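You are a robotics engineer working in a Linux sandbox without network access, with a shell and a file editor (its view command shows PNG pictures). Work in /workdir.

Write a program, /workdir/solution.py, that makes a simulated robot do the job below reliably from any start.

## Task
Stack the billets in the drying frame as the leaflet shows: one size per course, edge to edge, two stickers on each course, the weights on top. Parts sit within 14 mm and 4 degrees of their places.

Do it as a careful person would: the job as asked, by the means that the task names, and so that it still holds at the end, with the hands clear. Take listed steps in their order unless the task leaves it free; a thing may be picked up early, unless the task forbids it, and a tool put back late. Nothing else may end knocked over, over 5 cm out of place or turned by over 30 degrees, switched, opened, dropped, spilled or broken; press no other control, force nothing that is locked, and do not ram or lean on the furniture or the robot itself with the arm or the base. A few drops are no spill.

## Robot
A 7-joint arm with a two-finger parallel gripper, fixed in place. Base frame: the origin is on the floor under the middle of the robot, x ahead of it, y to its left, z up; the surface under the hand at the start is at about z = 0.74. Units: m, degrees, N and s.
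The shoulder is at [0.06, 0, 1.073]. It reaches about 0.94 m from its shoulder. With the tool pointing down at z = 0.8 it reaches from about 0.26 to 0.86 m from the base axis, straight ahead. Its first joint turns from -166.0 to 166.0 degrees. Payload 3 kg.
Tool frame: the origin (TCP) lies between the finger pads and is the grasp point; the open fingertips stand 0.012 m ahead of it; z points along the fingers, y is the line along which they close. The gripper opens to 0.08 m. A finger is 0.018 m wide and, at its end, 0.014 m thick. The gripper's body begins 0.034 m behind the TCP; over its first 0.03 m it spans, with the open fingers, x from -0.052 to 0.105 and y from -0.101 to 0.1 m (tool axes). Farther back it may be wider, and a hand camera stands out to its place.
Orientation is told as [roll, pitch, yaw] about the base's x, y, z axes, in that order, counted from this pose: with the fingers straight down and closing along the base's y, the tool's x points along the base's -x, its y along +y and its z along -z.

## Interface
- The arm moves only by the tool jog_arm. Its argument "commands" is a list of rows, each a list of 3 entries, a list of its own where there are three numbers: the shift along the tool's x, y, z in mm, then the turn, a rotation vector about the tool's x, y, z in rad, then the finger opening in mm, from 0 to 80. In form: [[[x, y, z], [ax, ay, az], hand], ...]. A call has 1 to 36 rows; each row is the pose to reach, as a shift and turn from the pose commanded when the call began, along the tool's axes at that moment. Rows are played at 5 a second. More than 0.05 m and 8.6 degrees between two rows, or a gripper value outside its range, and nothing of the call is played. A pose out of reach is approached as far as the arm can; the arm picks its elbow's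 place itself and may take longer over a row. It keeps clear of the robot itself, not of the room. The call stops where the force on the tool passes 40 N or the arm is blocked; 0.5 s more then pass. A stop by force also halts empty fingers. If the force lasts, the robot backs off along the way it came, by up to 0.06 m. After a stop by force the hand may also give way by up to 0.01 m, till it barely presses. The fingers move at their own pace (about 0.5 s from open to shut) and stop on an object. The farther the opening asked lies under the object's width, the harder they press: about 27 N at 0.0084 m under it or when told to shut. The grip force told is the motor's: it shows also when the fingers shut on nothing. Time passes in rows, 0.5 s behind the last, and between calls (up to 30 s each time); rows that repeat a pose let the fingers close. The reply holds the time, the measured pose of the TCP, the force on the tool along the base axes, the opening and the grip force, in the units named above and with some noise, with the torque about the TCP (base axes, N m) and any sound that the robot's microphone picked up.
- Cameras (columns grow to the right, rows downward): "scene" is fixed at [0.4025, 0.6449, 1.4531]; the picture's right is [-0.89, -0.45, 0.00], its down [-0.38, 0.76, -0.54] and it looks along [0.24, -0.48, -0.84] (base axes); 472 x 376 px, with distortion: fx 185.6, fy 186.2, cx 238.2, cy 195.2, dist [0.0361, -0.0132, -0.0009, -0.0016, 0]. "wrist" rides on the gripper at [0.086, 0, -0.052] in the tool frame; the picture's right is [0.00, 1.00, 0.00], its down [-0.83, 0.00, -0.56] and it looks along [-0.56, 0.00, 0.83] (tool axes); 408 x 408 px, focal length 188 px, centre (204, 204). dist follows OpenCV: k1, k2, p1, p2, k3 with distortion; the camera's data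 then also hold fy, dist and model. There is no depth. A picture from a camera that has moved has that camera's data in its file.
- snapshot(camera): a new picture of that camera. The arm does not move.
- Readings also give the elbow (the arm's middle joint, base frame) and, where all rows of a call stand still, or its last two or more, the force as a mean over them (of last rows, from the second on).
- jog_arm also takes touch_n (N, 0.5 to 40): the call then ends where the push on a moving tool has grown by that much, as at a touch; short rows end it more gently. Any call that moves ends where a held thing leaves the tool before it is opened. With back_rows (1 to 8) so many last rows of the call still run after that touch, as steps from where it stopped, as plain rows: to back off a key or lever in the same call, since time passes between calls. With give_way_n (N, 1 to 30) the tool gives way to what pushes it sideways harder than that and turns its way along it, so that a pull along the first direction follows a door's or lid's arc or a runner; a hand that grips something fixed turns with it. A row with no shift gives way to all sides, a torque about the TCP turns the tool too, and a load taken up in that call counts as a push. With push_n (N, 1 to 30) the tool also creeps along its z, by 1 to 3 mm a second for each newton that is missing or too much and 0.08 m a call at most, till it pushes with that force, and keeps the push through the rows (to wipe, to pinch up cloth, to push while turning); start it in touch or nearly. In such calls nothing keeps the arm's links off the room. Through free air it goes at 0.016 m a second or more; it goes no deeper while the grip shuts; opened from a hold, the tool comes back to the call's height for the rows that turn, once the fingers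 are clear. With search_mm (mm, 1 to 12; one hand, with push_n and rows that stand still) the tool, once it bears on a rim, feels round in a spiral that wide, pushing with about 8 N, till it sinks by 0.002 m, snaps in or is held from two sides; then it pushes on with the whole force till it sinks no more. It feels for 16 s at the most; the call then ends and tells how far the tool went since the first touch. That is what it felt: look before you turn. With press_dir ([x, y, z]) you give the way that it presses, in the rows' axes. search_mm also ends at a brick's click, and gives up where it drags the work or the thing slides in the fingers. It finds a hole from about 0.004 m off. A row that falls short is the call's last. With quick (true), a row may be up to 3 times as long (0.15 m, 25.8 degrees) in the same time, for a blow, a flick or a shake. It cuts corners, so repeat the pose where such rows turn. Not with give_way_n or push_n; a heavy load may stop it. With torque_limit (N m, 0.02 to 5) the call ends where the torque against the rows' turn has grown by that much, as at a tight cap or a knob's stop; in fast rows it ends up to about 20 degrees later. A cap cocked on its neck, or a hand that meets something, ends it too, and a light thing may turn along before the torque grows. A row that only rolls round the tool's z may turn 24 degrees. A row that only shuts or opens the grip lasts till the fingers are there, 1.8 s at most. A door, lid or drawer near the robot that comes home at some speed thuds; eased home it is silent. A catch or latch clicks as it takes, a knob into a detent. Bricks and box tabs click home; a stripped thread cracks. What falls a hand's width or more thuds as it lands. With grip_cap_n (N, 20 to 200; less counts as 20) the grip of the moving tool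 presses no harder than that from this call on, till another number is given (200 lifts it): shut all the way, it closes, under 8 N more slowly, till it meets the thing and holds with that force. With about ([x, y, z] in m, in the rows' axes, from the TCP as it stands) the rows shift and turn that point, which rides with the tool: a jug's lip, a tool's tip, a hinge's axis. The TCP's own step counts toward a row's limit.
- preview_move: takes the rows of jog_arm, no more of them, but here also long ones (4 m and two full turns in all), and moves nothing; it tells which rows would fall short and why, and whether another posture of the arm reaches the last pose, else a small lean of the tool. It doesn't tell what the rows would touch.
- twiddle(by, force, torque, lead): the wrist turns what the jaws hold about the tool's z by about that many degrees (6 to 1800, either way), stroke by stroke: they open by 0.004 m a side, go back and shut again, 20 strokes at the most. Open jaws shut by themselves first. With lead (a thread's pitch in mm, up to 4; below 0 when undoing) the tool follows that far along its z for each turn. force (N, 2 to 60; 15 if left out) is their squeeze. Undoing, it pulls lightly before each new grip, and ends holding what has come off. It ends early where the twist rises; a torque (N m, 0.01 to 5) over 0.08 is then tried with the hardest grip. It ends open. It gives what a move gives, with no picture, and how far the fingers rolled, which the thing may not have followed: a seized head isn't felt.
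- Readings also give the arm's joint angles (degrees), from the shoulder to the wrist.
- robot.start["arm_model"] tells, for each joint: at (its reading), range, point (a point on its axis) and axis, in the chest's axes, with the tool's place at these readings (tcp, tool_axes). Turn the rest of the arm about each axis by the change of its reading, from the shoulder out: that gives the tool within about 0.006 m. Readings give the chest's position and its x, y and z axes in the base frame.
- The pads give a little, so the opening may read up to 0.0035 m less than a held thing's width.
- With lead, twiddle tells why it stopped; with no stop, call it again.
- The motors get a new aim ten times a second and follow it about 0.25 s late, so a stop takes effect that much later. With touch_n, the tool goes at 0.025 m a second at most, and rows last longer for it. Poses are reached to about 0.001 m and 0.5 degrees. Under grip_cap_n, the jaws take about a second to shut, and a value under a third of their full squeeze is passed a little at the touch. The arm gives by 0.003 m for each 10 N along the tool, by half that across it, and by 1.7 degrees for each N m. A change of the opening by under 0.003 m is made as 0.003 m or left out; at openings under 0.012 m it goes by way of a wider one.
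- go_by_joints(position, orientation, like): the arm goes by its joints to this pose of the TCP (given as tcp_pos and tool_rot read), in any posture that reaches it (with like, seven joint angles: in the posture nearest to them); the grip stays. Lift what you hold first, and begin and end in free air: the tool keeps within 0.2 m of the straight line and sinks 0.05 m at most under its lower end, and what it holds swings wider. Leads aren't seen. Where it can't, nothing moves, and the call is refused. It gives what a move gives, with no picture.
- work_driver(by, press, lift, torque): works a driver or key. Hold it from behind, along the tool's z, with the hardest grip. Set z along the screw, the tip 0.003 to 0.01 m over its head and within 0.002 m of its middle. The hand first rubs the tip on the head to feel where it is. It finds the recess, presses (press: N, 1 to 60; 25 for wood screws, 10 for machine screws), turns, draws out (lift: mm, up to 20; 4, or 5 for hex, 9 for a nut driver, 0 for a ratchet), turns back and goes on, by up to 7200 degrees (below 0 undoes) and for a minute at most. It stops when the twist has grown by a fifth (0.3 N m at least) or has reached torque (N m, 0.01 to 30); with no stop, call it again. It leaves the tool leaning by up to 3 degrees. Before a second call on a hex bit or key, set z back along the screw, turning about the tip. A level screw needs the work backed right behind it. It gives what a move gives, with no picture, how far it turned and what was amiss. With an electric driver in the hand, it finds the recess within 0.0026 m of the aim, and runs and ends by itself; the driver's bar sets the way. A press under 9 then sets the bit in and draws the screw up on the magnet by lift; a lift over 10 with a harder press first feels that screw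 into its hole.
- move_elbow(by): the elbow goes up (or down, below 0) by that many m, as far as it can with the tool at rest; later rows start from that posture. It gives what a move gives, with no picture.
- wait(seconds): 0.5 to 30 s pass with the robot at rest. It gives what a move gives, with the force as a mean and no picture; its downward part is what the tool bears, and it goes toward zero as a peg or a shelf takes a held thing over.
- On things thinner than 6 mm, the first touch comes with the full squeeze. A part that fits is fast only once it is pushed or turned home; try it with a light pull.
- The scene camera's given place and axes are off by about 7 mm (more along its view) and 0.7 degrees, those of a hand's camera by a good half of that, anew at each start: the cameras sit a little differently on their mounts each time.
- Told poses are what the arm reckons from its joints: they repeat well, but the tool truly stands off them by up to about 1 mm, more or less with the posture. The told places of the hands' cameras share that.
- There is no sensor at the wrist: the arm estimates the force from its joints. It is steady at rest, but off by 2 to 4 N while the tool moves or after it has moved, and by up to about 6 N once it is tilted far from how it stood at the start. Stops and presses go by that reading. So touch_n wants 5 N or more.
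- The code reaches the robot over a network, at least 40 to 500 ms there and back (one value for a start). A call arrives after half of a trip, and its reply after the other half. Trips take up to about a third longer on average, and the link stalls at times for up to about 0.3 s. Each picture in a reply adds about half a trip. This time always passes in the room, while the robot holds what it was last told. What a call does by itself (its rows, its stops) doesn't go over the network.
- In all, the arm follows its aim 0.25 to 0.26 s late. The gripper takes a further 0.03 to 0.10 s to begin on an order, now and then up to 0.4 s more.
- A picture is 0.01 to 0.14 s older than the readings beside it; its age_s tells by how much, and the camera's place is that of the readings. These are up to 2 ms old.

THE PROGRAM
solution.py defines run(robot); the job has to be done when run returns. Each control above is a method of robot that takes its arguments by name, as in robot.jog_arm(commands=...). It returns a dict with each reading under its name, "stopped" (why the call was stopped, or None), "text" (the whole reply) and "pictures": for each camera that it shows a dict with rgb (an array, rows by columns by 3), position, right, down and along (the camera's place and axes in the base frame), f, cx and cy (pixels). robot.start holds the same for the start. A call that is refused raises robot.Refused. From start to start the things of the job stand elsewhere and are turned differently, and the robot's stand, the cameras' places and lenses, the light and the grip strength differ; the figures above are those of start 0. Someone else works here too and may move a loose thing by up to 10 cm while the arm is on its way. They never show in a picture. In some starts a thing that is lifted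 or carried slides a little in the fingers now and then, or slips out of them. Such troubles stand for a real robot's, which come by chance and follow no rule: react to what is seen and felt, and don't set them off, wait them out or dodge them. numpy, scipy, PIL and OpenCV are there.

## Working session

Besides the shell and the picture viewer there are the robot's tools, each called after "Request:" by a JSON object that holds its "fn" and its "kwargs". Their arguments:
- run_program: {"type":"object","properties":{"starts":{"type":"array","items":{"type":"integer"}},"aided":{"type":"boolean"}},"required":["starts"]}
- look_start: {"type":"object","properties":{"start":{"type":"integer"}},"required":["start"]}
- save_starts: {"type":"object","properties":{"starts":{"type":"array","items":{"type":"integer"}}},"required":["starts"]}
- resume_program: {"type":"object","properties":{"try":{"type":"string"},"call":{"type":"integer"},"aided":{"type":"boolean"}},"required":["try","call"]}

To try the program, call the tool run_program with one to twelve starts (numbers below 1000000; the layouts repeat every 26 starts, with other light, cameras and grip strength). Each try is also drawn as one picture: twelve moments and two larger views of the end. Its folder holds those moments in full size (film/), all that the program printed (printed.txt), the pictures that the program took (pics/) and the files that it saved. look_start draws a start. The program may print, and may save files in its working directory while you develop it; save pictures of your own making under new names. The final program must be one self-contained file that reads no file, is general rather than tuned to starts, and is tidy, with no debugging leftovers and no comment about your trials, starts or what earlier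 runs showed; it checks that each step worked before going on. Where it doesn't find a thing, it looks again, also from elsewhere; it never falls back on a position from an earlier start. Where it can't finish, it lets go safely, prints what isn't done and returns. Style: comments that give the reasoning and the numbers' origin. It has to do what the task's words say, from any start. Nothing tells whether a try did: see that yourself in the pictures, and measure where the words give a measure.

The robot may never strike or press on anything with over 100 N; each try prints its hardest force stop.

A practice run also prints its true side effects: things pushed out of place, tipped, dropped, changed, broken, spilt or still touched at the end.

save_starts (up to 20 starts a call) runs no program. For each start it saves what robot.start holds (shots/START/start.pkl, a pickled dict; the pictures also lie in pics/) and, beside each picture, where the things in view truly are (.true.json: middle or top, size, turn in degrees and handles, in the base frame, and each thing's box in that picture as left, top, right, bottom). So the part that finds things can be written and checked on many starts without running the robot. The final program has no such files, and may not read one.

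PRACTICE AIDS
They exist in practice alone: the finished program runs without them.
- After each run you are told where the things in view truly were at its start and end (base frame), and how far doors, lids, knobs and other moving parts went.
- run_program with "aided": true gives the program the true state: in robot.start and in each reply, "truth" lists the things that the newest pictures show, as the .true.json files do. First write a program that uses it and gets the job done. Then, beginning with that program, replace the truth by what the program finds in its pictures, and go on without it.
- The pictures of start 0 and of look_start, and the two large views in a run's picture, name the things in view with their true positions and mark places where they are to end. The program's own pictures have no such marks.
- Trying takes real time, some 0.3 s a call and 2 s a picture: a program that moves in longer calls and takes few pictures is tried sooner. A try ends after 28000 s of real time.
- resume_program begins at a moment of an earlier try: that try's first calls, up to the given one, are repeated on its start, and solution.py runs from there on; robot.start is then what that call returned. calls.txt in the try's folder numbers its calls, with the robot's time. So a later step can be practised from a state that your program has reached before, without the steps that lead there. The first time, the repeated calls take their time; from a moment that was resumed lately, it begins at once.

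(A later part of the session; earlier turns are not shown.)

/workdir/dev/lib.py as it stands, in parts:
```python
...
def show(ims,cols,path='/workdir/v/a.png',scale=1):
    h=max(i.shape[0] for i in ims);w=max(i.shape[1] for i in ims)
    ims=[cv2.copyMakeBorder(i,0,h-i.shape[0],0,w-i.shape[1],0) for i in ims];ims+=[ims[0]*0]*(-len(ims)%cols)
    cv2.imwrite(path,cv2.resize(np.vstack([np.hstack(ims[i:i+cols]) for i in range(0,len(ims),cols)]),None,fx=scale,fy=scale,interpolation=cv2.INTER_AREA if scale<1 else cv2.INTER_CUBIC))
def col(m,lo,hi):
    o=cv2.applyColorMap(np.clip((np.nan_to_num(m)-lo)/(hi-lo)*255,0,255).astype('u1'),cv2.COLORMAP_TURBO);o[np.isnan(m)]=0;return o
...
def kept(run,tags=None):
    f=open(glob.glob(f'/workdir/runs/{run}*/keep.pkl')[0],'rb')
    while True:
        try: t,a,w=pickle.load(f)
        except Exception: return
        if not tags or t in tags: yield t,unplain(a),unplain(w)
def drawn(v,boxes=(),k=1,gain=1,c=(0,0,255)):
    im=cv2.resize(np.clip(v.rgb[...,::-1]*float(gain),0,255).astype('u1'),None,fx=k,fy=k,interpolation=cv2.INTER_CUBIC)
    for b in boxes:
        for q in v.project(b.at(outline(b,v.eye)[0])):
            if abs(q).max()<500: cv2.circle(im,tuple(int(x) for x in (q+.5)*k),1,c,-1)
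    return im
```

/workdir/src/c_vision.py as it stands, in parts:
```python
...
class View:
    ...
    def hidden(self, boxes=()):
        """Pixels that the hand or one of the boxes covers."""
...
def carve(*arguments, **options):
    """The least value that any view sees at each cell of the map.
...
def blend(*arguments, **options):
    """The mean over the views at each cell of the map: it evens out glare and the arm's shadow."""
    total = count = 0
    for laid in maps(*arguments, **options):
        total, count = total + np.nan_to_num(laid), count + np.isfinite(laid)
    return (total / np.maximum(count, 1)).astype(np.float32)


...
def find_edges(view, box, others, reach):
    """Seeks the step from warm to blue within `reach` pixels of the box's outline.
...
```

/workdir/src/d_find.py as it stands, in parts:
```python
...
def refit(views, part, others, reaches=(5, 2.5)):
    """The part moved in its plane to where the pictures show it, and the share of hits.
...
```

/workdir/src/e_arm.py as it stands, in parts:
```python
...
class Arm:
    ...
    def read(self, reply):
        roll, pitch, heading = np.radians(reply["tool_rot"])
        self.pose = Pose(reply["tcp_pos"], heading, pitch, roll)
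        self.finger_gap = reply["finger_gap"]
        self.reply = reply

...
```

Request:
{"fn": "run_program", "kwargs": {"starts": [1,19,7,10], "aided": true}}

```text
start 1: the program ran to its end; ended at 924 s after 531 calls; force stops 0; side effects: none; picture: runs/019_start1/film.png
truly, at the start (base frame, m): drying frame middle [0.488, 0.046, 0.83], turned -88.0 degrees; short square billet middle [0.415, 0.322, 0.755], turned -89.0 degrees; short square billet middle [0.438, 0.468, 0.755], turned -94.0 degrees; short square billet middle [0.443, -0.198, 0.755], turned -90.0 degrees; short square billet middle [0.44, -0.358, 0.755], turned -88.0 degrees; short square billet middle [0.541, -0.551, 0.755], turned -100.0 degrees; short sticker middle [0.692, 0.521, 0.748], turned -41.0 degrees; short sticker middle [0.62, -0.2, 0.748], turned -4.0 degrees; short narrow billet middle [0.428, 0.396, 0.752], turned -92.0 degrees; short narrow billet middle [0.513, 0.65, 0.752], turned 94.0 degrees; short narrow billet middle [0.443, -0.139, 0.752], turned -89.0 degrees; short narrow billet middle [0.414, -0.421, 0.752], turned -89.0 degrees; short sticker middle [0.659, 0.302, 0.748], turned -177.0 degrees; short sticker middle [0.707, -0.122, 0.748], turned 6.0 degrees; short wide billet middle [0.414, 0.238, 0.749], turned -87.0 degrees; short wide billet middle [0.426, 0.554, 0.749], turned -89.0 degrees
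truly, at the end (base frame, m): drying frame middle [0.488, 0.046, 0.83], turned -88.0 degrees; short square billet middle [0.489, 0.093, 0.785], turned 92.0 degrees; short square billet middle [0.491, 0.003, 0.785], turned 92.0 degrees; short square billet middle [0.486, 0.128, 0.785], turned -88.0 degrees; short square billet middle [0.49, 0.057, 0.785], turned -88.0 degrees; short square billet middle [0.542, -0.552, 0.755], turned -101.0 degrees; short sticker middle [0.692, 0.521, 0.748], turned -41.0 degrees; short sticker middle [0.62, -0.2, 0.748], turned -4.0 degrees; short narrow billet middle [0.428, 0.396, 0.752], turned -92.0 degrees; short narrow billet middle [0.513, 0.65, 0.752], turned 94.0 degrees; short narrow billet middle [0.443, -0.139, 0.752], turned -89.0 degrees; short narrow billet middle [0.414, -0.421, 0.752], turned -89.0 degrees; short sticker middle [0.659, 0.302, 0.748], turned -177.0 degrees; short sticker middle [0.365, 0.317, 0.748], turned -90.0 degrees; short wide billet middle [0.414, 0.238, 0.749], turned -87.0 degrees; short wide billet middle [0.426, 0.554, 0.749], turned -89.0 degrees

start 19: the program crashed; ended at 436 s after 225 calls; force stops 0; side effects: none; picture: runs/019_start19/film.png
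truly, at the start (base frame, m): drying frame middle [0.382, -0.045, 0.83], turned -101.0 degrees; short square billet middle [0.431, 0.239, 0.755], turned -86.0 degrees; short square billet middle [0.561, 0.385, 0.755], turned 88.0 degrees; short square billet middle [0.454, -0.3, 0.755], turned -89.0 degrees; short square billet middle [0.439, -0.455, 0.755], turned -90.0 degrees; short square billet middle [0.474, -0.647, 0.755], turned -75.0 degrees; short sticker middle [0.638, 0.234, 0.748], turned 4.0 degrees; short sticker middle [0.648, -0.091, 0.748], turned -4.0 degrees; short narrow billet middle [0.426, 0.304, 0.752], turned -90.0 degrees; short narrow billet middle [0.505, 0.568, 0.752], turned -77.0 degrees; short narrow billet middle [0.428, -0.228, 0.752], turned -91.0 degrees; short narrow billet middle [0.484, -0.539, 0.752], turned -82.0 degrees; short sticker middle [0.688, 0.23, 0.748], turned -1.0 degrees; short sticker middle [0.672, -0.374, 0.748], turned 7.0 degrees; short wide billet middle [0.446, 0.148, 0.749], turned -92.0 degrees; short wide billet middle [0.45, 0.464, 0.749], turned -89.0 degrees
truly, at the end (base frame, m): drying frame middle [0.382, -0.045, 0.83], turned -101.0 degrees; short square billet middle [0.367, -0.126, 0.785], turned 79.0 degrees; short square billet middle [0.562, 0.385, 0.755], turned 88.0 degrees; short square billet middle [0.374, -0.091, 0.785], turned -101.0 degrees; short square billet middle [0.38, -0.056, 0.785], turned -101.0 degrees; short square billet middle [0.474, -0.647, 0.755], turned -75.0 degrees; short sticker middle [0.638, 0.234, 0.748], turned 4.0 degrees; short sticker middle [0.648, -0.091, 0.748], turned -4.0 degrees; short narrow billet middle [0.426, 0.304, 0.752], turned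 -90.0 degrees; short narrow billet middle [0.505, 0.568, 0.752], turned -77.0 degrees; short narrow billet middle [0.589, -0.19, 0.752], turned 15.0 degrees; short narrow billet middle [0.484, -0.539, 0.752], turned -82.0 degrees; short sticker middle [0.688, 0.23, 0.748], turned -1.0 degrees; short sticker middle [0.672, -0.374, 0.748], turned 7.0 degrees; short wide billet middle [0.446, 0.148, 0.749], turned -92.0 degrees; short wide billet middle [0.45, 0.464, 0.749], turned -89.0 degrees
Traceback (most recent call last):
  File "solution.py", line 1252, in work
    {"drag": self.drag, "carry": self.carry, "stack": self.stack_part}[move.action](move)
    ~~~~~~~~~~~~~~~~~~~~~~~~~~~~~~~~~~~~~~~~~~~~~~~~~~~~~~~~~~~~~~~~~~~~~~~~~~~~~~~^^^^^^
  File "solution.py", line 1233, in stack_part
    self.set_down(put.pose)
    ~~~~~~~~~~~~~^^^^^^^^^^
  File "solution.py", line 1173, in set_down
    raise Trouble("the part did not come to rest where it should")
<run_path>.Trouble: the part did not come to rest where it should

During handling of the above exception, another exception occurred:

Traceback (most recent call last):
  File "solution.py", line 1278, in run
    Stacker(robot).work()
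    ~~~~~~~~~~~~~~~~~~~^^
  File "solution.py", line 1255, in work
    self.recover()
    ~~~~~~~~~~~~^^
  File "solution.py", line 1272, in recover
    self.resurvey()
    ~~~~~~~~~~~~~^^
  File "solution.py", line 859, in resurvey
    views = self.look_from(self.ring(0.42, 0.35, 0.38)) + self.look_from(self.ring(0.63, 0.2, 0.25))
                                                          ~~~~~~~~~~~~~~^^^^^^^^^^^^^^^^^^^^^^^^^^^^
  File "solution.py", line 805, in look_from
    self.travel(pose)
    ~~~~~~~~~~~^^^^^^
  File "solution.py", line 795, in travel
    self.arm.follow(spaced([start, *over, goal]))
    ~~~~~~~~~~~~~~~^^^^^^^^^^^^^^^^^^^^^^^^^^^^^^
  File "solution.py", line 702, in follow
    raise Trouble(stopped or "the arm fell short")
<run_path>.Trouble: the arm fell short

start 7: the program ran to its end; ended at 752 s after 403 calls; force stops 0; side effects: none; picture: runs/019_start7/film.png
truly, at the start (base frame, m): drying frame middle [0.466, 0.045, 0.83], turned 173.0 degrees; short square billet middle [0.492, 0.336, 0.755], turned -92.0 degrees; short square billet middle [0.474, 0.487, 0.755], turned -89.0 degrees; short square billet middle [0.556, -0.206, 0.755], turned -87.0 degrees; short square billet middle [0.541, -0.352, 0.755], turned -91.0 degrees; short square billet middle [0.556, -0.542, 0.755], turned -74.0 degrees; short sticker middle [0.68, 0.324, 0.748], turned 3.0 degrees; short sticker middle [0.842, -0.282, 0.748], turned -176.0 degrees; short narrow billet middle [0.505, 0.409, 0.752], turned -94.0 degrees; short narrow billet middle [0.505, 0.663, 0.752], turned -83.0 degrees; short narrow billet middle [0.484, -0.127, 0.752], turned -90.0 degrees; short narrow billet middle [0.467, -0.442, 0.752], turned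 93.0 degrees; short sticker middle [0.826, 0.393, 0.748], turned -141.0 degrees; short sticker middle [0.728, -0.223, 0.748], turned 2.0 degrees; short wide billet middle [0.469, 0.237, 0.749], turned -93.0 degrees; short wide billet middle [0.479, 0.578, 0.749], turned -90.0 degrees
truly, at the end (base frame, m): drying frame middle [0.466, 0.045, 0.83], turned 173.0 degrees; short square billet middle [0.419, 0.051, 0.785], turned 173.0 degrees; short square billet middle [0.508, 0.041, 0.785], turned -7.0 degrees; short square billet middle [0.385, 0.056, 0.785], turned -7.0 degrees; short square billet middle [0.454, 0.048, 0.785], turned -7.0 degrees; short square billet middle [0.556, -0.542, 0.755], turned -74.0 degrees; short sticker middle [0.68, 0.324, 0.748], turned 3.0 degrees; short sticker middle [0.842, -0.282, 0.748], turned -176.0 degrees; short narrow billet middle [0.505, 0.409, 0.752], turned -94.0 degrees; short narrow billet middle [0.505, 0.663, 0.752], turned -83.0 degrees; short narrow billet middle [0.467, -0.442, 0.752], turned 93.0 degrees; short sticker middle [0.826, 0.393, 0.748], turned -141.0 degrees; short sticker middle [0.728, -0.223, 0.748], turned 2.0 degrees; short wide billet middle [0.737, -0.073, 0.749], turned -75.0 degrees; short wide billet middle [0.479, 0.578, 0.749], turned -90.0 degrees; short wide billet middle [0.495, -0.28, 0.749], turned -89.0 degrees

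start 10: the program ran to its end; ended at 856 s after 497 calls; force stops 0; side effects: none; picture: runs/019_start10/film.png
truly, at the start (base frame, m): drying frame middle [0.518, 0.03, 0.83], turned -89.0 degrees; short square billet middle [0.436, 0.283, 0.755], turned -90.0 degrees; short square billet middle [0.398, 0.427, 0.755], turned -92.0 degrees; short square billet middle [0.46, -0.262, 0.755], turned -89.0 degrees; short square billet middle [0.453, -0.405, 0.755], turned -89.0 degrees; short square billet middle [0.417, -0.581, 0.755], turned -99.0 degrees; short sticker middle [0.635, 0.315, 0.748], turned 5.0 degrees; short sticker middle [0.762, -0.444, 0.748], turned -73.0 degrees; short narrow billet middle [0.451, 0.353, 0.752], turned -94.0 degrees; short narrow billet middle [0.516, 0.617, 0.752], turned -93.0 degrees; short narrow billet middle [0.473, -0.181, 0.752], turned 88.0 degrees; short narrow billet middle [0.419, -0.476, 0.752], turned -94.0 degrees; short sticker middle [0.696, 0.327, 0.748], turned 0.0 degrees; short sticker middle [0.675, -0.283, 0.748], turned -13.0 degrees; short wide billet middle [0.416, 0.216, 0.749], turned -90.0 degrees; short wide billet middle [0.427, 0.519, 0.749], turned -87.0 degrees
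truly, at the end (base frame, m): drying frame middle [0.518, 0.03, 0.83], turned -89.0 degrees; short square billet middle [0.519, -0.011, 0.785], turned -89.0 degrees; short square billet middle [0.417, -0.58, 0.755], turned -100.0 degrees; short sticker middle [0.762, -0.444, 0.748], turned -73.0 degrees; short narrow billet middle [0.473, -0.181, 0.752], turned 88.0 degrees; short narrow billet middle [0.419, -0.476, 0.752], turned -94.0 degrees; short sticker middle [0.675, -0.283, 0.748], turned -13.0 degrees; short wide billet middle [0.433, -0.327, 0.749], turned -90.0 degrees; steel weight middle [0.398, -0.249, 0.747], turned 180.0 degrees
```

```bash
cd /workdir; for f in runs/019*/log.txt; do echo; echo $f; grep -B1 -A1 -E "TROUBLE" $f | cut -c1-200; tail -2 $f | cut -c1-200; done
```

```text
runs/019_start1/log.txt
3 stack squ (438 467) 0 t386 see (0.06 0.71) -0.26 0.95 see (0.13 -0.44) 0.37 1.0 grip 34.8 37.5 down (0.11 -0.07 0.20)
TROUBLE there is no room to push the billet (488.9 3.1 990.1) (-1.1 0.90 -0.20) 431.9 ()
resurvey {'weight': 1} ()
4 stack squ (540 -548) 0 t473 see (-0.59 0.75) 0.25 0.94 see (1.6 0.59) -0.60 0.92 grip 34.8 36.7
TROUBLE the billet met something over the stack (491.2 -23.4 826.0) (0.50 -0.70 0.90) 506.1 ()
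resurvey {'weight': 1} ((sticker (723.0 -201.1) 16.0) (square billet (540.9 -549.1) 30.0))
4 stack squ (540 -549) 0 t562 see (-0.42 0.43) 0.27 0.92 see (1.3 0.52) -0.57 0.91 grip 34.8 36.7
TROUBLE the billet met something over the stack (491.1 -23.4 830.4) (-0.90 0.80 1.8) 595.2 ()
resurvey {'weight': 1} ((square billet (540.7 -549.5) 30.0))
4 stack squ (540 -549) 0 t652 see (-0.76 0.70) 0.22 0.92 see (1.9 0.27) -0.58 0.92 grip 34.8 36.6
TROUBLE the billet met something over the stack (491.1 -24.4 827.6) (0.00 -1.5 1.9) 683.1 ()
resurvey {'weight': 1} ((sticker (711.7 -159.7) 16.0) (square billet (541.0 -549.6) 30.0))
4 stack squ (540 -549) 0 t740 see (-0.59 0.46) 0.29 0.97 see (1.3 0.77) -0.56 0.92 grip 34.8 37.4
TROUBLE the billet met something over the stack (490.6 -23.8 826.0) (-0.90 -0.40 2.7) 775.3 ()
resurvey {'weight': 1} ((sticker (723.1 -200.8) 16.0) (square billet (541.2 -549.5) 30.0))
4 stack squ (541 -549) 0 t832 see (-0.91 0.52) 0.30 0.94 see (1.8 0.77) -0.63 0.91 grip 34.8 37.1
TROUBLE the billet met something over the stack (491.3 -24.7 825.9) (-0.70 0.40 0.80) 866.6 ()
resurvey {'weight': 1} ((square billet (541.9 -550.2) 30.0))
TROUBLE the billet met something over the stack (491.3 -24.7 825.9) (-0.70 0.40 0.80) 866.6 ()
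resurvey {'weight': 1} ((square billet (541.9 -550.2) 30.0))

runs/019_start10/log.txt
1 stack squ (459 -261) 0 t123 see (-0.00 -0.06) 0.01 0.92 see (-0.50 -0.53) -0.15 0.98 grip 34.8 33.3
TROUBLE the part did not come to rest where it should (571.2 59.2 812.1) (0.10 1.9 -0.40) 158.2 ()
resurvey {} ((square billet (460.0 -261.3) 30.0))
--
2 carry wei (685 -24) 14 t274 see (-0.37 -0.15) 0.10 1.0 see (-0.55 0.36) -0.12 0.98
TROUBLE a finger came down on something (689.2 -24.6 769.8) (-1.9 0.70 1.3) 291.1 ()
resurvey {} ()
--
3 stack squ (451 -405) 0 t504 see (-0.19 0.19) 0.17 0.96 see (-1.3 -0.52) -0.28 0.98 grip 34.8 32.4 down (0.25 0.40 2.0)
TROUBLE there is no room to push the billet (516.4 -13.0 989.8) (-0.80 1.6 0.80) 543.0 ()
resurvey {} ()
4 stack squ (416 -579) 0 t584 see (0.23 2.8) -0.69 0.81 see (1.9 -1.0) 0.24 0.92 grip 34.8 32.5
TROUBLE the billet met something over the stack (517.7 -40.3 829.1) (-1.2 1.3 5.2) 617.4 ()
resurvey {} ((square billet (415.8 -579.4) 30.0))
4 stack squ (415 -579) 0 t674 see (-0.06 -2.7) -0.67 0.80 see (-1.7 1.1) 0.24 0.91 grip 34.8 32.9
TROUBLE the billet met something over the stack (517.9 -39.3 826.6) (0.80 0.60 0.30) 706.4 ()
resurvey {} ((square billet (416.1 -578.9) 30.0))
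4 stack squ (416 -578) 0 t763 see (-0.08 1.3) 0.09 0.84 see (2.4 0.44) -0.65 0.91 grip 34.8 33.3
TROUBLE the billet met something over the stack (518.5 -40.2 825.8) (-0.50 1.3 2.0) 798.7 ()
resurvey {} ((square billet (416.3 -578.6) 30.0))
TROUBLE the billet met something over the stack (518.5 -40.2 825.8) (-0.50 1.3 2.0) 798.7 ()
resurvey {} ((square billet (416.3 -578.6) 30.0))

runs/019_start19/log.txt
3 stack squ (560 385) 0 t332 see (-0.45 0.19) -0.10 1.0 see (-1.5 0.05) 0.14 1.0 grip 34.7 30.9
TROUBLE the part did not come to rest where it should (390.2 -3.2 805.6) (-0.10 -2.0 -1.2) 373.4 ()
3 stack squ (560 385) 0 t332 see (-0.45 0.19) -0.10 1.0 see (-1.5 0.05) 0.14 1.0 grip 34.7 30.9
TROUBLE the part did not come to rest where it should (390.2 -3.2 805.6) (-0.10 -2.0 -1.2) 373.4 ()

runs/019_start7/log.txt
3 stack squ (473 486) 0 t350 see (0.45 -0.97) -0.25 0.99 see (-0.12 0.07) 0.30 1.0 grip 34.7 30.2 down (-0.27 0.19 -0.10)
TROUBLE there is no room to push the billet (507.8 39.8 990.0) (1.9 1.6 -0.70) 394.0 ()
resurvey {} ()
4 stack squ (555 -540) 0 t439 see (-0.16 -1.9) -0.39 0.94 see (0.00 0.00) 0.00 0.00
TROUBLE a square billet is not where it was (556.5 -543.0 846.4) (2.3 -0.40 0.00) 457.9 ()
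resurvey {} ()
4 stack squ (555 -540) 0 t505 see (-0.36 -1.9) -0.32 0.96 see (0.00 0.00) 0.00 0.00
TROUBLE a square billet is not where it was (555.7 -542.6 846.4) (1.5 0.90 0.40) 520.8 ()
resurvey {} ()
4 stack squ (555 -540) 0 t568 see (-0.42 -1.9) -0.29 1.0 see (0.00 0.00) 0.00 0.00
TROUBLE a square billet is not where it was (555.4 -543.0 846.0) (1.5 0.90 0.50) 582.5 ()
resurvey {} ()
4 stack squ (555 -540) 0 t629 see (-0.27 -1.8) -0.31 0.96 see (0.00 0.00) 0.00 0.00
TROUBLE a square billet is not where it was (555.8 -542.6 846.0) (2.9 0.70 -1.0) 643.0 ()
resurvey {} ()
4 stack squ (555 -540) 0 t690 see (-0.14 1.7) -0.30 0.99 see (0.00 0.00) 0.00 0.00
TROUBLE a square billet is not where it was (556.2 -542.3 845.7) (1.0 0.30 -0.20) 703.9 ()
resurvey {} ()
TROUBLE a square billet is not where it was (556.2 -542.3 845.7) (1.0 0.30 -0.20) 703.9 ()
resurvey {} ()
```

```bash
cd /workdir && cat runs/019_start19/log.txt | cut -c1-170; echo; sed -n 5,12p runs/019_start10/log.txt | cut -c1-170;  python - <<'E'
exec(open('dev/lib.py').read())
ims=[]
L=list(kept('019_start7',('locate',)));ims+=[drawn(a[0],[a[1]]) for t,a,w in L[-2:]]
v,p,o=L[-1][1];print(refit([v],p,o,(8,4,2.5))[1],[x.sum() for x in (find_edges(v,p,o,8)[3],)],len(find_edges(v,p,o,8)[3]))
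ims[1][v.hidden(o)>0]//=3
t,(V,b,s),(frame,bench,leaf,loose)=next(kept('019_start1/'[:-1]+'/',('resurvey',))) if 0 else next(k for k in [None])or (0,(0,0,0),(0,0,0,0))
E
sed -i "s#glob.glob(f'/workdir/runs/{run}\*/keep.pkl')\[0\]#sorted(glob.glob(f'/workdir/runs/{run}*/keep.pkl'),key=len)[0]#" dev/lib.py
python - <<'E'
exec(open('/workdir/dev/lib.py').read())
ims=[]
L=list(kept('019_start7',('locate',)));ims+=[drawn(a[0],[a[1]]) for t,a,w in L[-2:]]
v,p,o=L[-1][1];ims[1][v.hidden(o)>0]//=3
t,(V,b,s),(frame,bench,leaf,loose)=next(kept('019_start1',('resurvey',)))
ims+=[col(blend(V,'light',[],[.014]),0,1)[400:808,340:748],col(carve(V,'tint'),-50,30)[400:808,340:748]]
print([p.centre.round(3) for p in b if p.kind=='weight'])
L=list(kept('019_start10',('locate',)));ims+=[drawn(a[0],[a[1]]) for t,a,w in L if a[1].kind=='weight'][:2]
L=list(kept('019_start19',('held',)));ims+=[drawn(a[0],[a[1]]) for t,a,w in L[-1:]]
ims.append(cv2.imread(sorted(glob.glob('/workdir/runs/019_start19/film/*'))[-1])[:408,:408])
show(ims,4)
E
```

```text
survey 0.90 {}
0 carry squ (454 -299) 14 t88 see (0.08 -0.17) 0.17 1.0 see (-0.72 0.45) -0.18 1.0 grip 34.7 30.9 down (2.2 -1.4 1.4)
0 carry nar (428 -227) 0 t135 see (0.25 0.40) 0.16 1.0 see (-0.53 0.27) -0.10 0.99 grip 43.9 30.6 down (2.7 0.83 0.00)
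0 stack squ (430 239) 0 t175 see (-0.19 0.16) 0.18 1.0 see (-0.05 0.06) -0.07 0.98 grip 34.7 31.1 down (0.34 -0.37 4.3)
1 stack squ (405 -303) 0 t220 see (0.82 -2.0) -0.01 1.0 see (0.01 -0.23) -0.01 0.98 grip 34.7 31.5 down (0.63 -0.22 -0.40) push -0.19 -1.9 False
2 stack squ (439 -455) 0 t276 see (-0.24 0.95) 0.05 1.0 see (1.6 -0.30) -0.18 0.97 grip 34.7 31.0 down (0.29 -0.52 5.0) push -0.25 -2.7 False
3 stack squ (560 385) 0 t332 see (-0.45 0.19) -0.10 1.0 see (-1.5 0.05) 0.14 1.0 grip 34.7 30.9
TROUBLE the part did not come to rest where it should (390.2 -3.2 805.6) (-0.10 -2.0 -1.2) 373.4 ()

TROUBLE the part did not come to rest where it should (571.2 59.2 812.1) (0.10 1.9 -0.40) 158.2 ()
resurvey {} ((square billet (460.0 -261.3) 30.0))
1 stack squ (459 -261) 0 t214 see (0.01 -0.18) 0.16 0.87 see (-1.5 -0.39) -0.36 1.0 grip 34.8 32.7 down (0.15 0.16 0.70) push 0.69 1.7 False
2 carry wei (685 -24) 14 t274 see (-0.37 -0.15) 0.10 1.0 see (-0.55 0.36) -0.12 0.98
TROUBLE a finger came down on something (689.2 -24.6 769.8) (-1.9 0.70 1.3) 291.1 ()
resurvey {} ()
2 carry wei (685 -24) 14 t336 see (0.59 -0.34) 0.03 1.0 see (0.14 -0.09) -0.09 0.98 grip 24.9 33.0 down (0.27 0.17 -0.22)
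2 drag wei (740 8) 12 t380 see (0.09 0.23) -0.06 1.0 see (0.63 -0.12) 0.04 0.98 top (-0.13 -0.24 0.11) dragged (5.0 -0.40 -0.20) (3.4 -0.10 17.8) None
0.0 [np.int64(7)] 7
[array([ 0.425, -0.207,  0.747]), array([ 0.716, -0.177,  0.747])]
```

View /workdir/v/a.png

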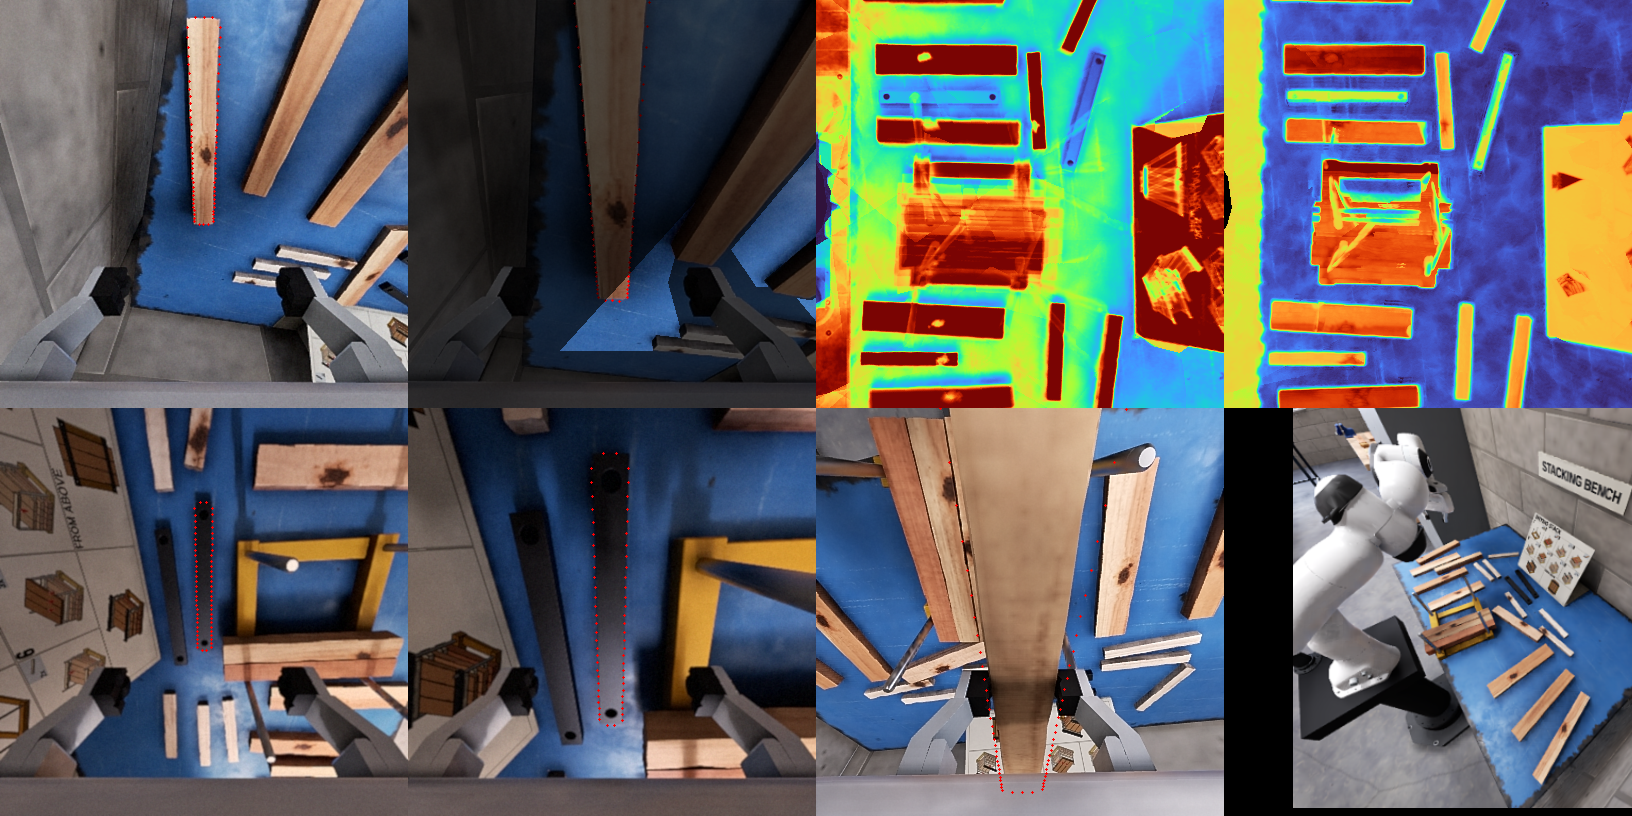

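```bash
cd /workdir && ls && wc -l src/*.py dev/*.py && cat src/a_head.py src/b_geometry.py
```

```text
dev
pics
runs
shots
solution.py
src
start0
v
   43 src/a_head.py
  138 src/b_geometry.py
  199 src/c_vision.py
  188 src/d_find.py
  175 src/e_arm.py
  122 src/f_bench.py
  217 src/g_plan.py
  196 src/h_work.py
   21 dev/base.py
    4 dev/build.py
   33 dev/cols.py
   26 dev/devtools.py
   32 dev/fitframe.py
   10 dev/fixleaf.py
   24 dev/hand.py
   19 dev/leaf.py
   46 dev/lib.py
   14 dev/mkworlds.py
   36 dev/sim.py
   19 dev/stats.py
   11 dev/t1.py
   18 dev/t2.py
   18 dev/t3.py
   14 dev/t4.py
    7 dev/t5.py
   63 dev/vis.py
   23 dev/x_exp.py
   16 dev/x_exp2.py
   14 dev/x_survey.py
 1746 total
"""Stacks the billets, stickers and weights in the drying frame.

The wrist camera maps the bench. Every grip, push and set-down is checked against a box model of
the hand and of the room before it is made, and by touch or by a picture afterwards.
Lengths are in m and angles in rad unless a name or comment says otherwise.
"""
import functools
import itertools
from collections import Counter
from typing import NamedTuple

import cv2
import numpy as np
from scipy.optimize import least_squares
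from scipy.spatial.transform import Rotation

# ---------------------------------------------------------------------------------- the job

TABLE = 0.74
# Length, width and height of the parts, as measured on the bench.
SIZES = {
    "square billet": (0.280, 0.035, 0.030),
    "narrow billet": (0.280, 0.044, 0.024),
    "wide billet": (0.280, 0.058, 0.018),
    "sticker": (0.192, 0.025, 0.016),
    "weight": (0.244, 0.025, 0.014),
}
BILLETS = [kind for kind in SIZES if kind.endswith("billet")]
# The leaflet's steps, from the bottom up.
LAYERS = [("square billet", 5), ("sticker", 2), ("narrow billet", 4), ("sticker", 2),
          ("wide billet", 3), ("sticker", 2), ("weight", 2)]

# The frame's x runs along the billets. Two bearers lie across it, joined by two low rails, and
# a post stands on each end of each bearer. Stickers and weights lie right above the bearers.
BEARER_X, POST_Y = 0.100, 0.106
BEARER = (0.030, 0.250, 0.030)
RAIL = (0.170, 0.030, 0.015)
POST = (0.012, 0.012, 0.180)

# Bench top (depth, width) and leaflet board (height, width), which leans back from the robot.
BENCH = (0.80, 1.35)
LEAFLET = (0.30, 0.42)
LEAFLET_LEAN = np.radians(30)

# --------------------------------------------------------------------------------- geometry

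UP = np.array([0.0, 0.0, 1.0])
SIGNS = np.array(list(itertools.product((-1.0, 1.0), repeat=3)))
PAIRS = np.triu_indices(7, 1)


def turn(axis, angle):
    """The matrix of a turn about "x", "y" or "z"."""
    i, j = {"x": (1, 2), "y": (2, 0), "z": (0, 1)}[axis]
    matrix = np.eye(3)
    matrix[i, i] = matrix[j, j] = np.cos(angle)
    matrix[j, i], matrix[i, j] = np.sin(angle), -np.sin(angle)
    return matrix


def direction(heading):
    return np.array([np.cos(heading), np.sin(heading), 0.0])


def unit(vector):
    return vector / np.linalg.norm(vector)


def cross(a, b):
    """As numpy's, at a fifth of its cost on small arrays."""
    return a[..., [1, 2, 0]] * b[..., [2, 0, 1]] - a[..., [2, 0, 1]] * b[..., [1, 2, 0]]


def wrap(angle, period=2 * np.pi):
    return (angle + period / 2) % period - period / 2


class Box:
    """An oriented box. A part's x runs along its length, y across it and z up."""

    def __init__(self, centre, axes, size, kind=None):
        self.centre = np.array(centre, float)
        self.axes = axes
        self.size = np.array(size, float)
        self.kind = kind
        self.edges = (axes * (self.size / 2 + 1e-5)).T

    @classmethod
    def lying(cls, x, y, yaw, size, kind=None, floor=TABLE):
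        return cls((x, y, floor + size[2] / 2), turn("z", yaw), size, kind)

    @property
    def yaw(self):
        return np.arctan2(self.axes[1, 0], self.axes[0, 0])

    @property
    def top(self):
        return self.centre[2] + self.size[2] / 2

    def point(self, *local):
        return self.centre + self.axes @ local

    def local(self, points):
        return (points - self.centre) @ self.axes

    def at(self, shares):
        """Points that are given in half sizes from the middle."""
        return self.centre + (shares * self.size / 2) @ self.axes.T

    def corners(self):
        return self.at(SIGNS)

    def grown(self, by):
        return Box(self.centre, self.axes, self.size + 2 * np.asarray(by), self.kind)

    def shifted(self, by):
        return Box(self.centre + by, self.axes, self.size, self.kind)

    def facing(self, yaw):
        """The same lying box, named end for end if that brings its yaw nearer to this one."""
        return Box(self.centre, turn("z", yaw + wrap(self.yaw - yaw, np.pi)), self.size, self.kind)

    def inside(self, *local, size, kind=None):
        """A box with the same axes, placed by this box's coordinates."""
        return Box(self.point(*local), self.axes, size, kind)


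def gaps(these, those, sweep=(0, 0, 0)):
    """For each of those boxes the least gap to these, while these move by `sweep`; 0.05 at most.

    Two boxes are apart if they are apart along the cross product of some two of their edges.
    """
    least = np.full(len(those), 0.05)
    if not these or not those:
        return least
    half_sweep = np.asarray(sweep, float) / 2
    centres, edges = [[np.array([read(box) for box in boxes]) for boxes in (these, those)]
                      for read in (lambda box: box.centre, lambda box: box.edges)]
    apart = centres[0][:, None] + half_sweep - centres[1]
    extent = abs(edges[0]).sum(1)[:, None] + abs(edges[1]).sum(1) + abs(half_sweep)
    a, b = np.nonzero((abs(apart) - extent).max(2) < 0.05)
    if not len(a):
        return least
    spans = np.concatenate([edges[0][a], edges[1][b], np.tile(half_sweep, (len(a), 1, 1))], axis=1)
    normals = cross(spans[:, PAIRS[0]], spans[:, PAIRS[1]])
    lengths = np.linalg.norm(normals, axis=2, keepdims=True)
    normals /= np.maximum(lengths, 1e-14)
    along = abs(normals @ apart[a, b][..., None])[..., 0] - abs(normals @ spans.transpose(0, 2, 1)).sum(2)
    np.minimum.at(least, b, np.where(lengths[..., 0] > 1e-14, along, -np.inf).max(1))
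    return least


def gap(these, those, sweep=(0, 0, 0)):
    return gaps(these, those, sweep).min(initial=0.05)


def frame_pieces(frame):
    """Bearers and rails of a frame that is given as a flat box at table height."""
    bearers = [frame.inside(s * BEARER_X, 0, BEARER[2] / 2, size=BEARER) for s in (-1, 1)]
    return bearers + [frame.inside(0, s * POST_Y, RAIL[2] / 2, size=RAIL) for s in (-1, 1)]


def frame_posts(frame):
    return [frame.inside(a * BEARER_X, b * POST_Y, POST[2] / 2, size=POST)
            for a in (-1, 1) for b in (-1, 1)]


def places(frame):
    """Where the leaflet puts each part, in the order of stacking."""
    boxes, floor = [], TABLE + BEARER[2]
    for kind, count in LAYERS:
        size = SIZES[kind]
        for k in np.arange(count) - (count - 1) / 2:
            x, y, yaw = (0, k * size[1], 0) if kind in BILLETS else (2 * k * BEARER_X, 0, np.pi / 2)
            boxes.append(Box.lying(*frame.point(x, y, 0)[:2], frame.yaw + yaw, size, kind, floor))
        floor += size[2]
    return boxes


def flat(x, y, yaw, size=(0, 0)):
    return Box((x, y, TABLE), turn("z", yaw), (*size, 0))
```

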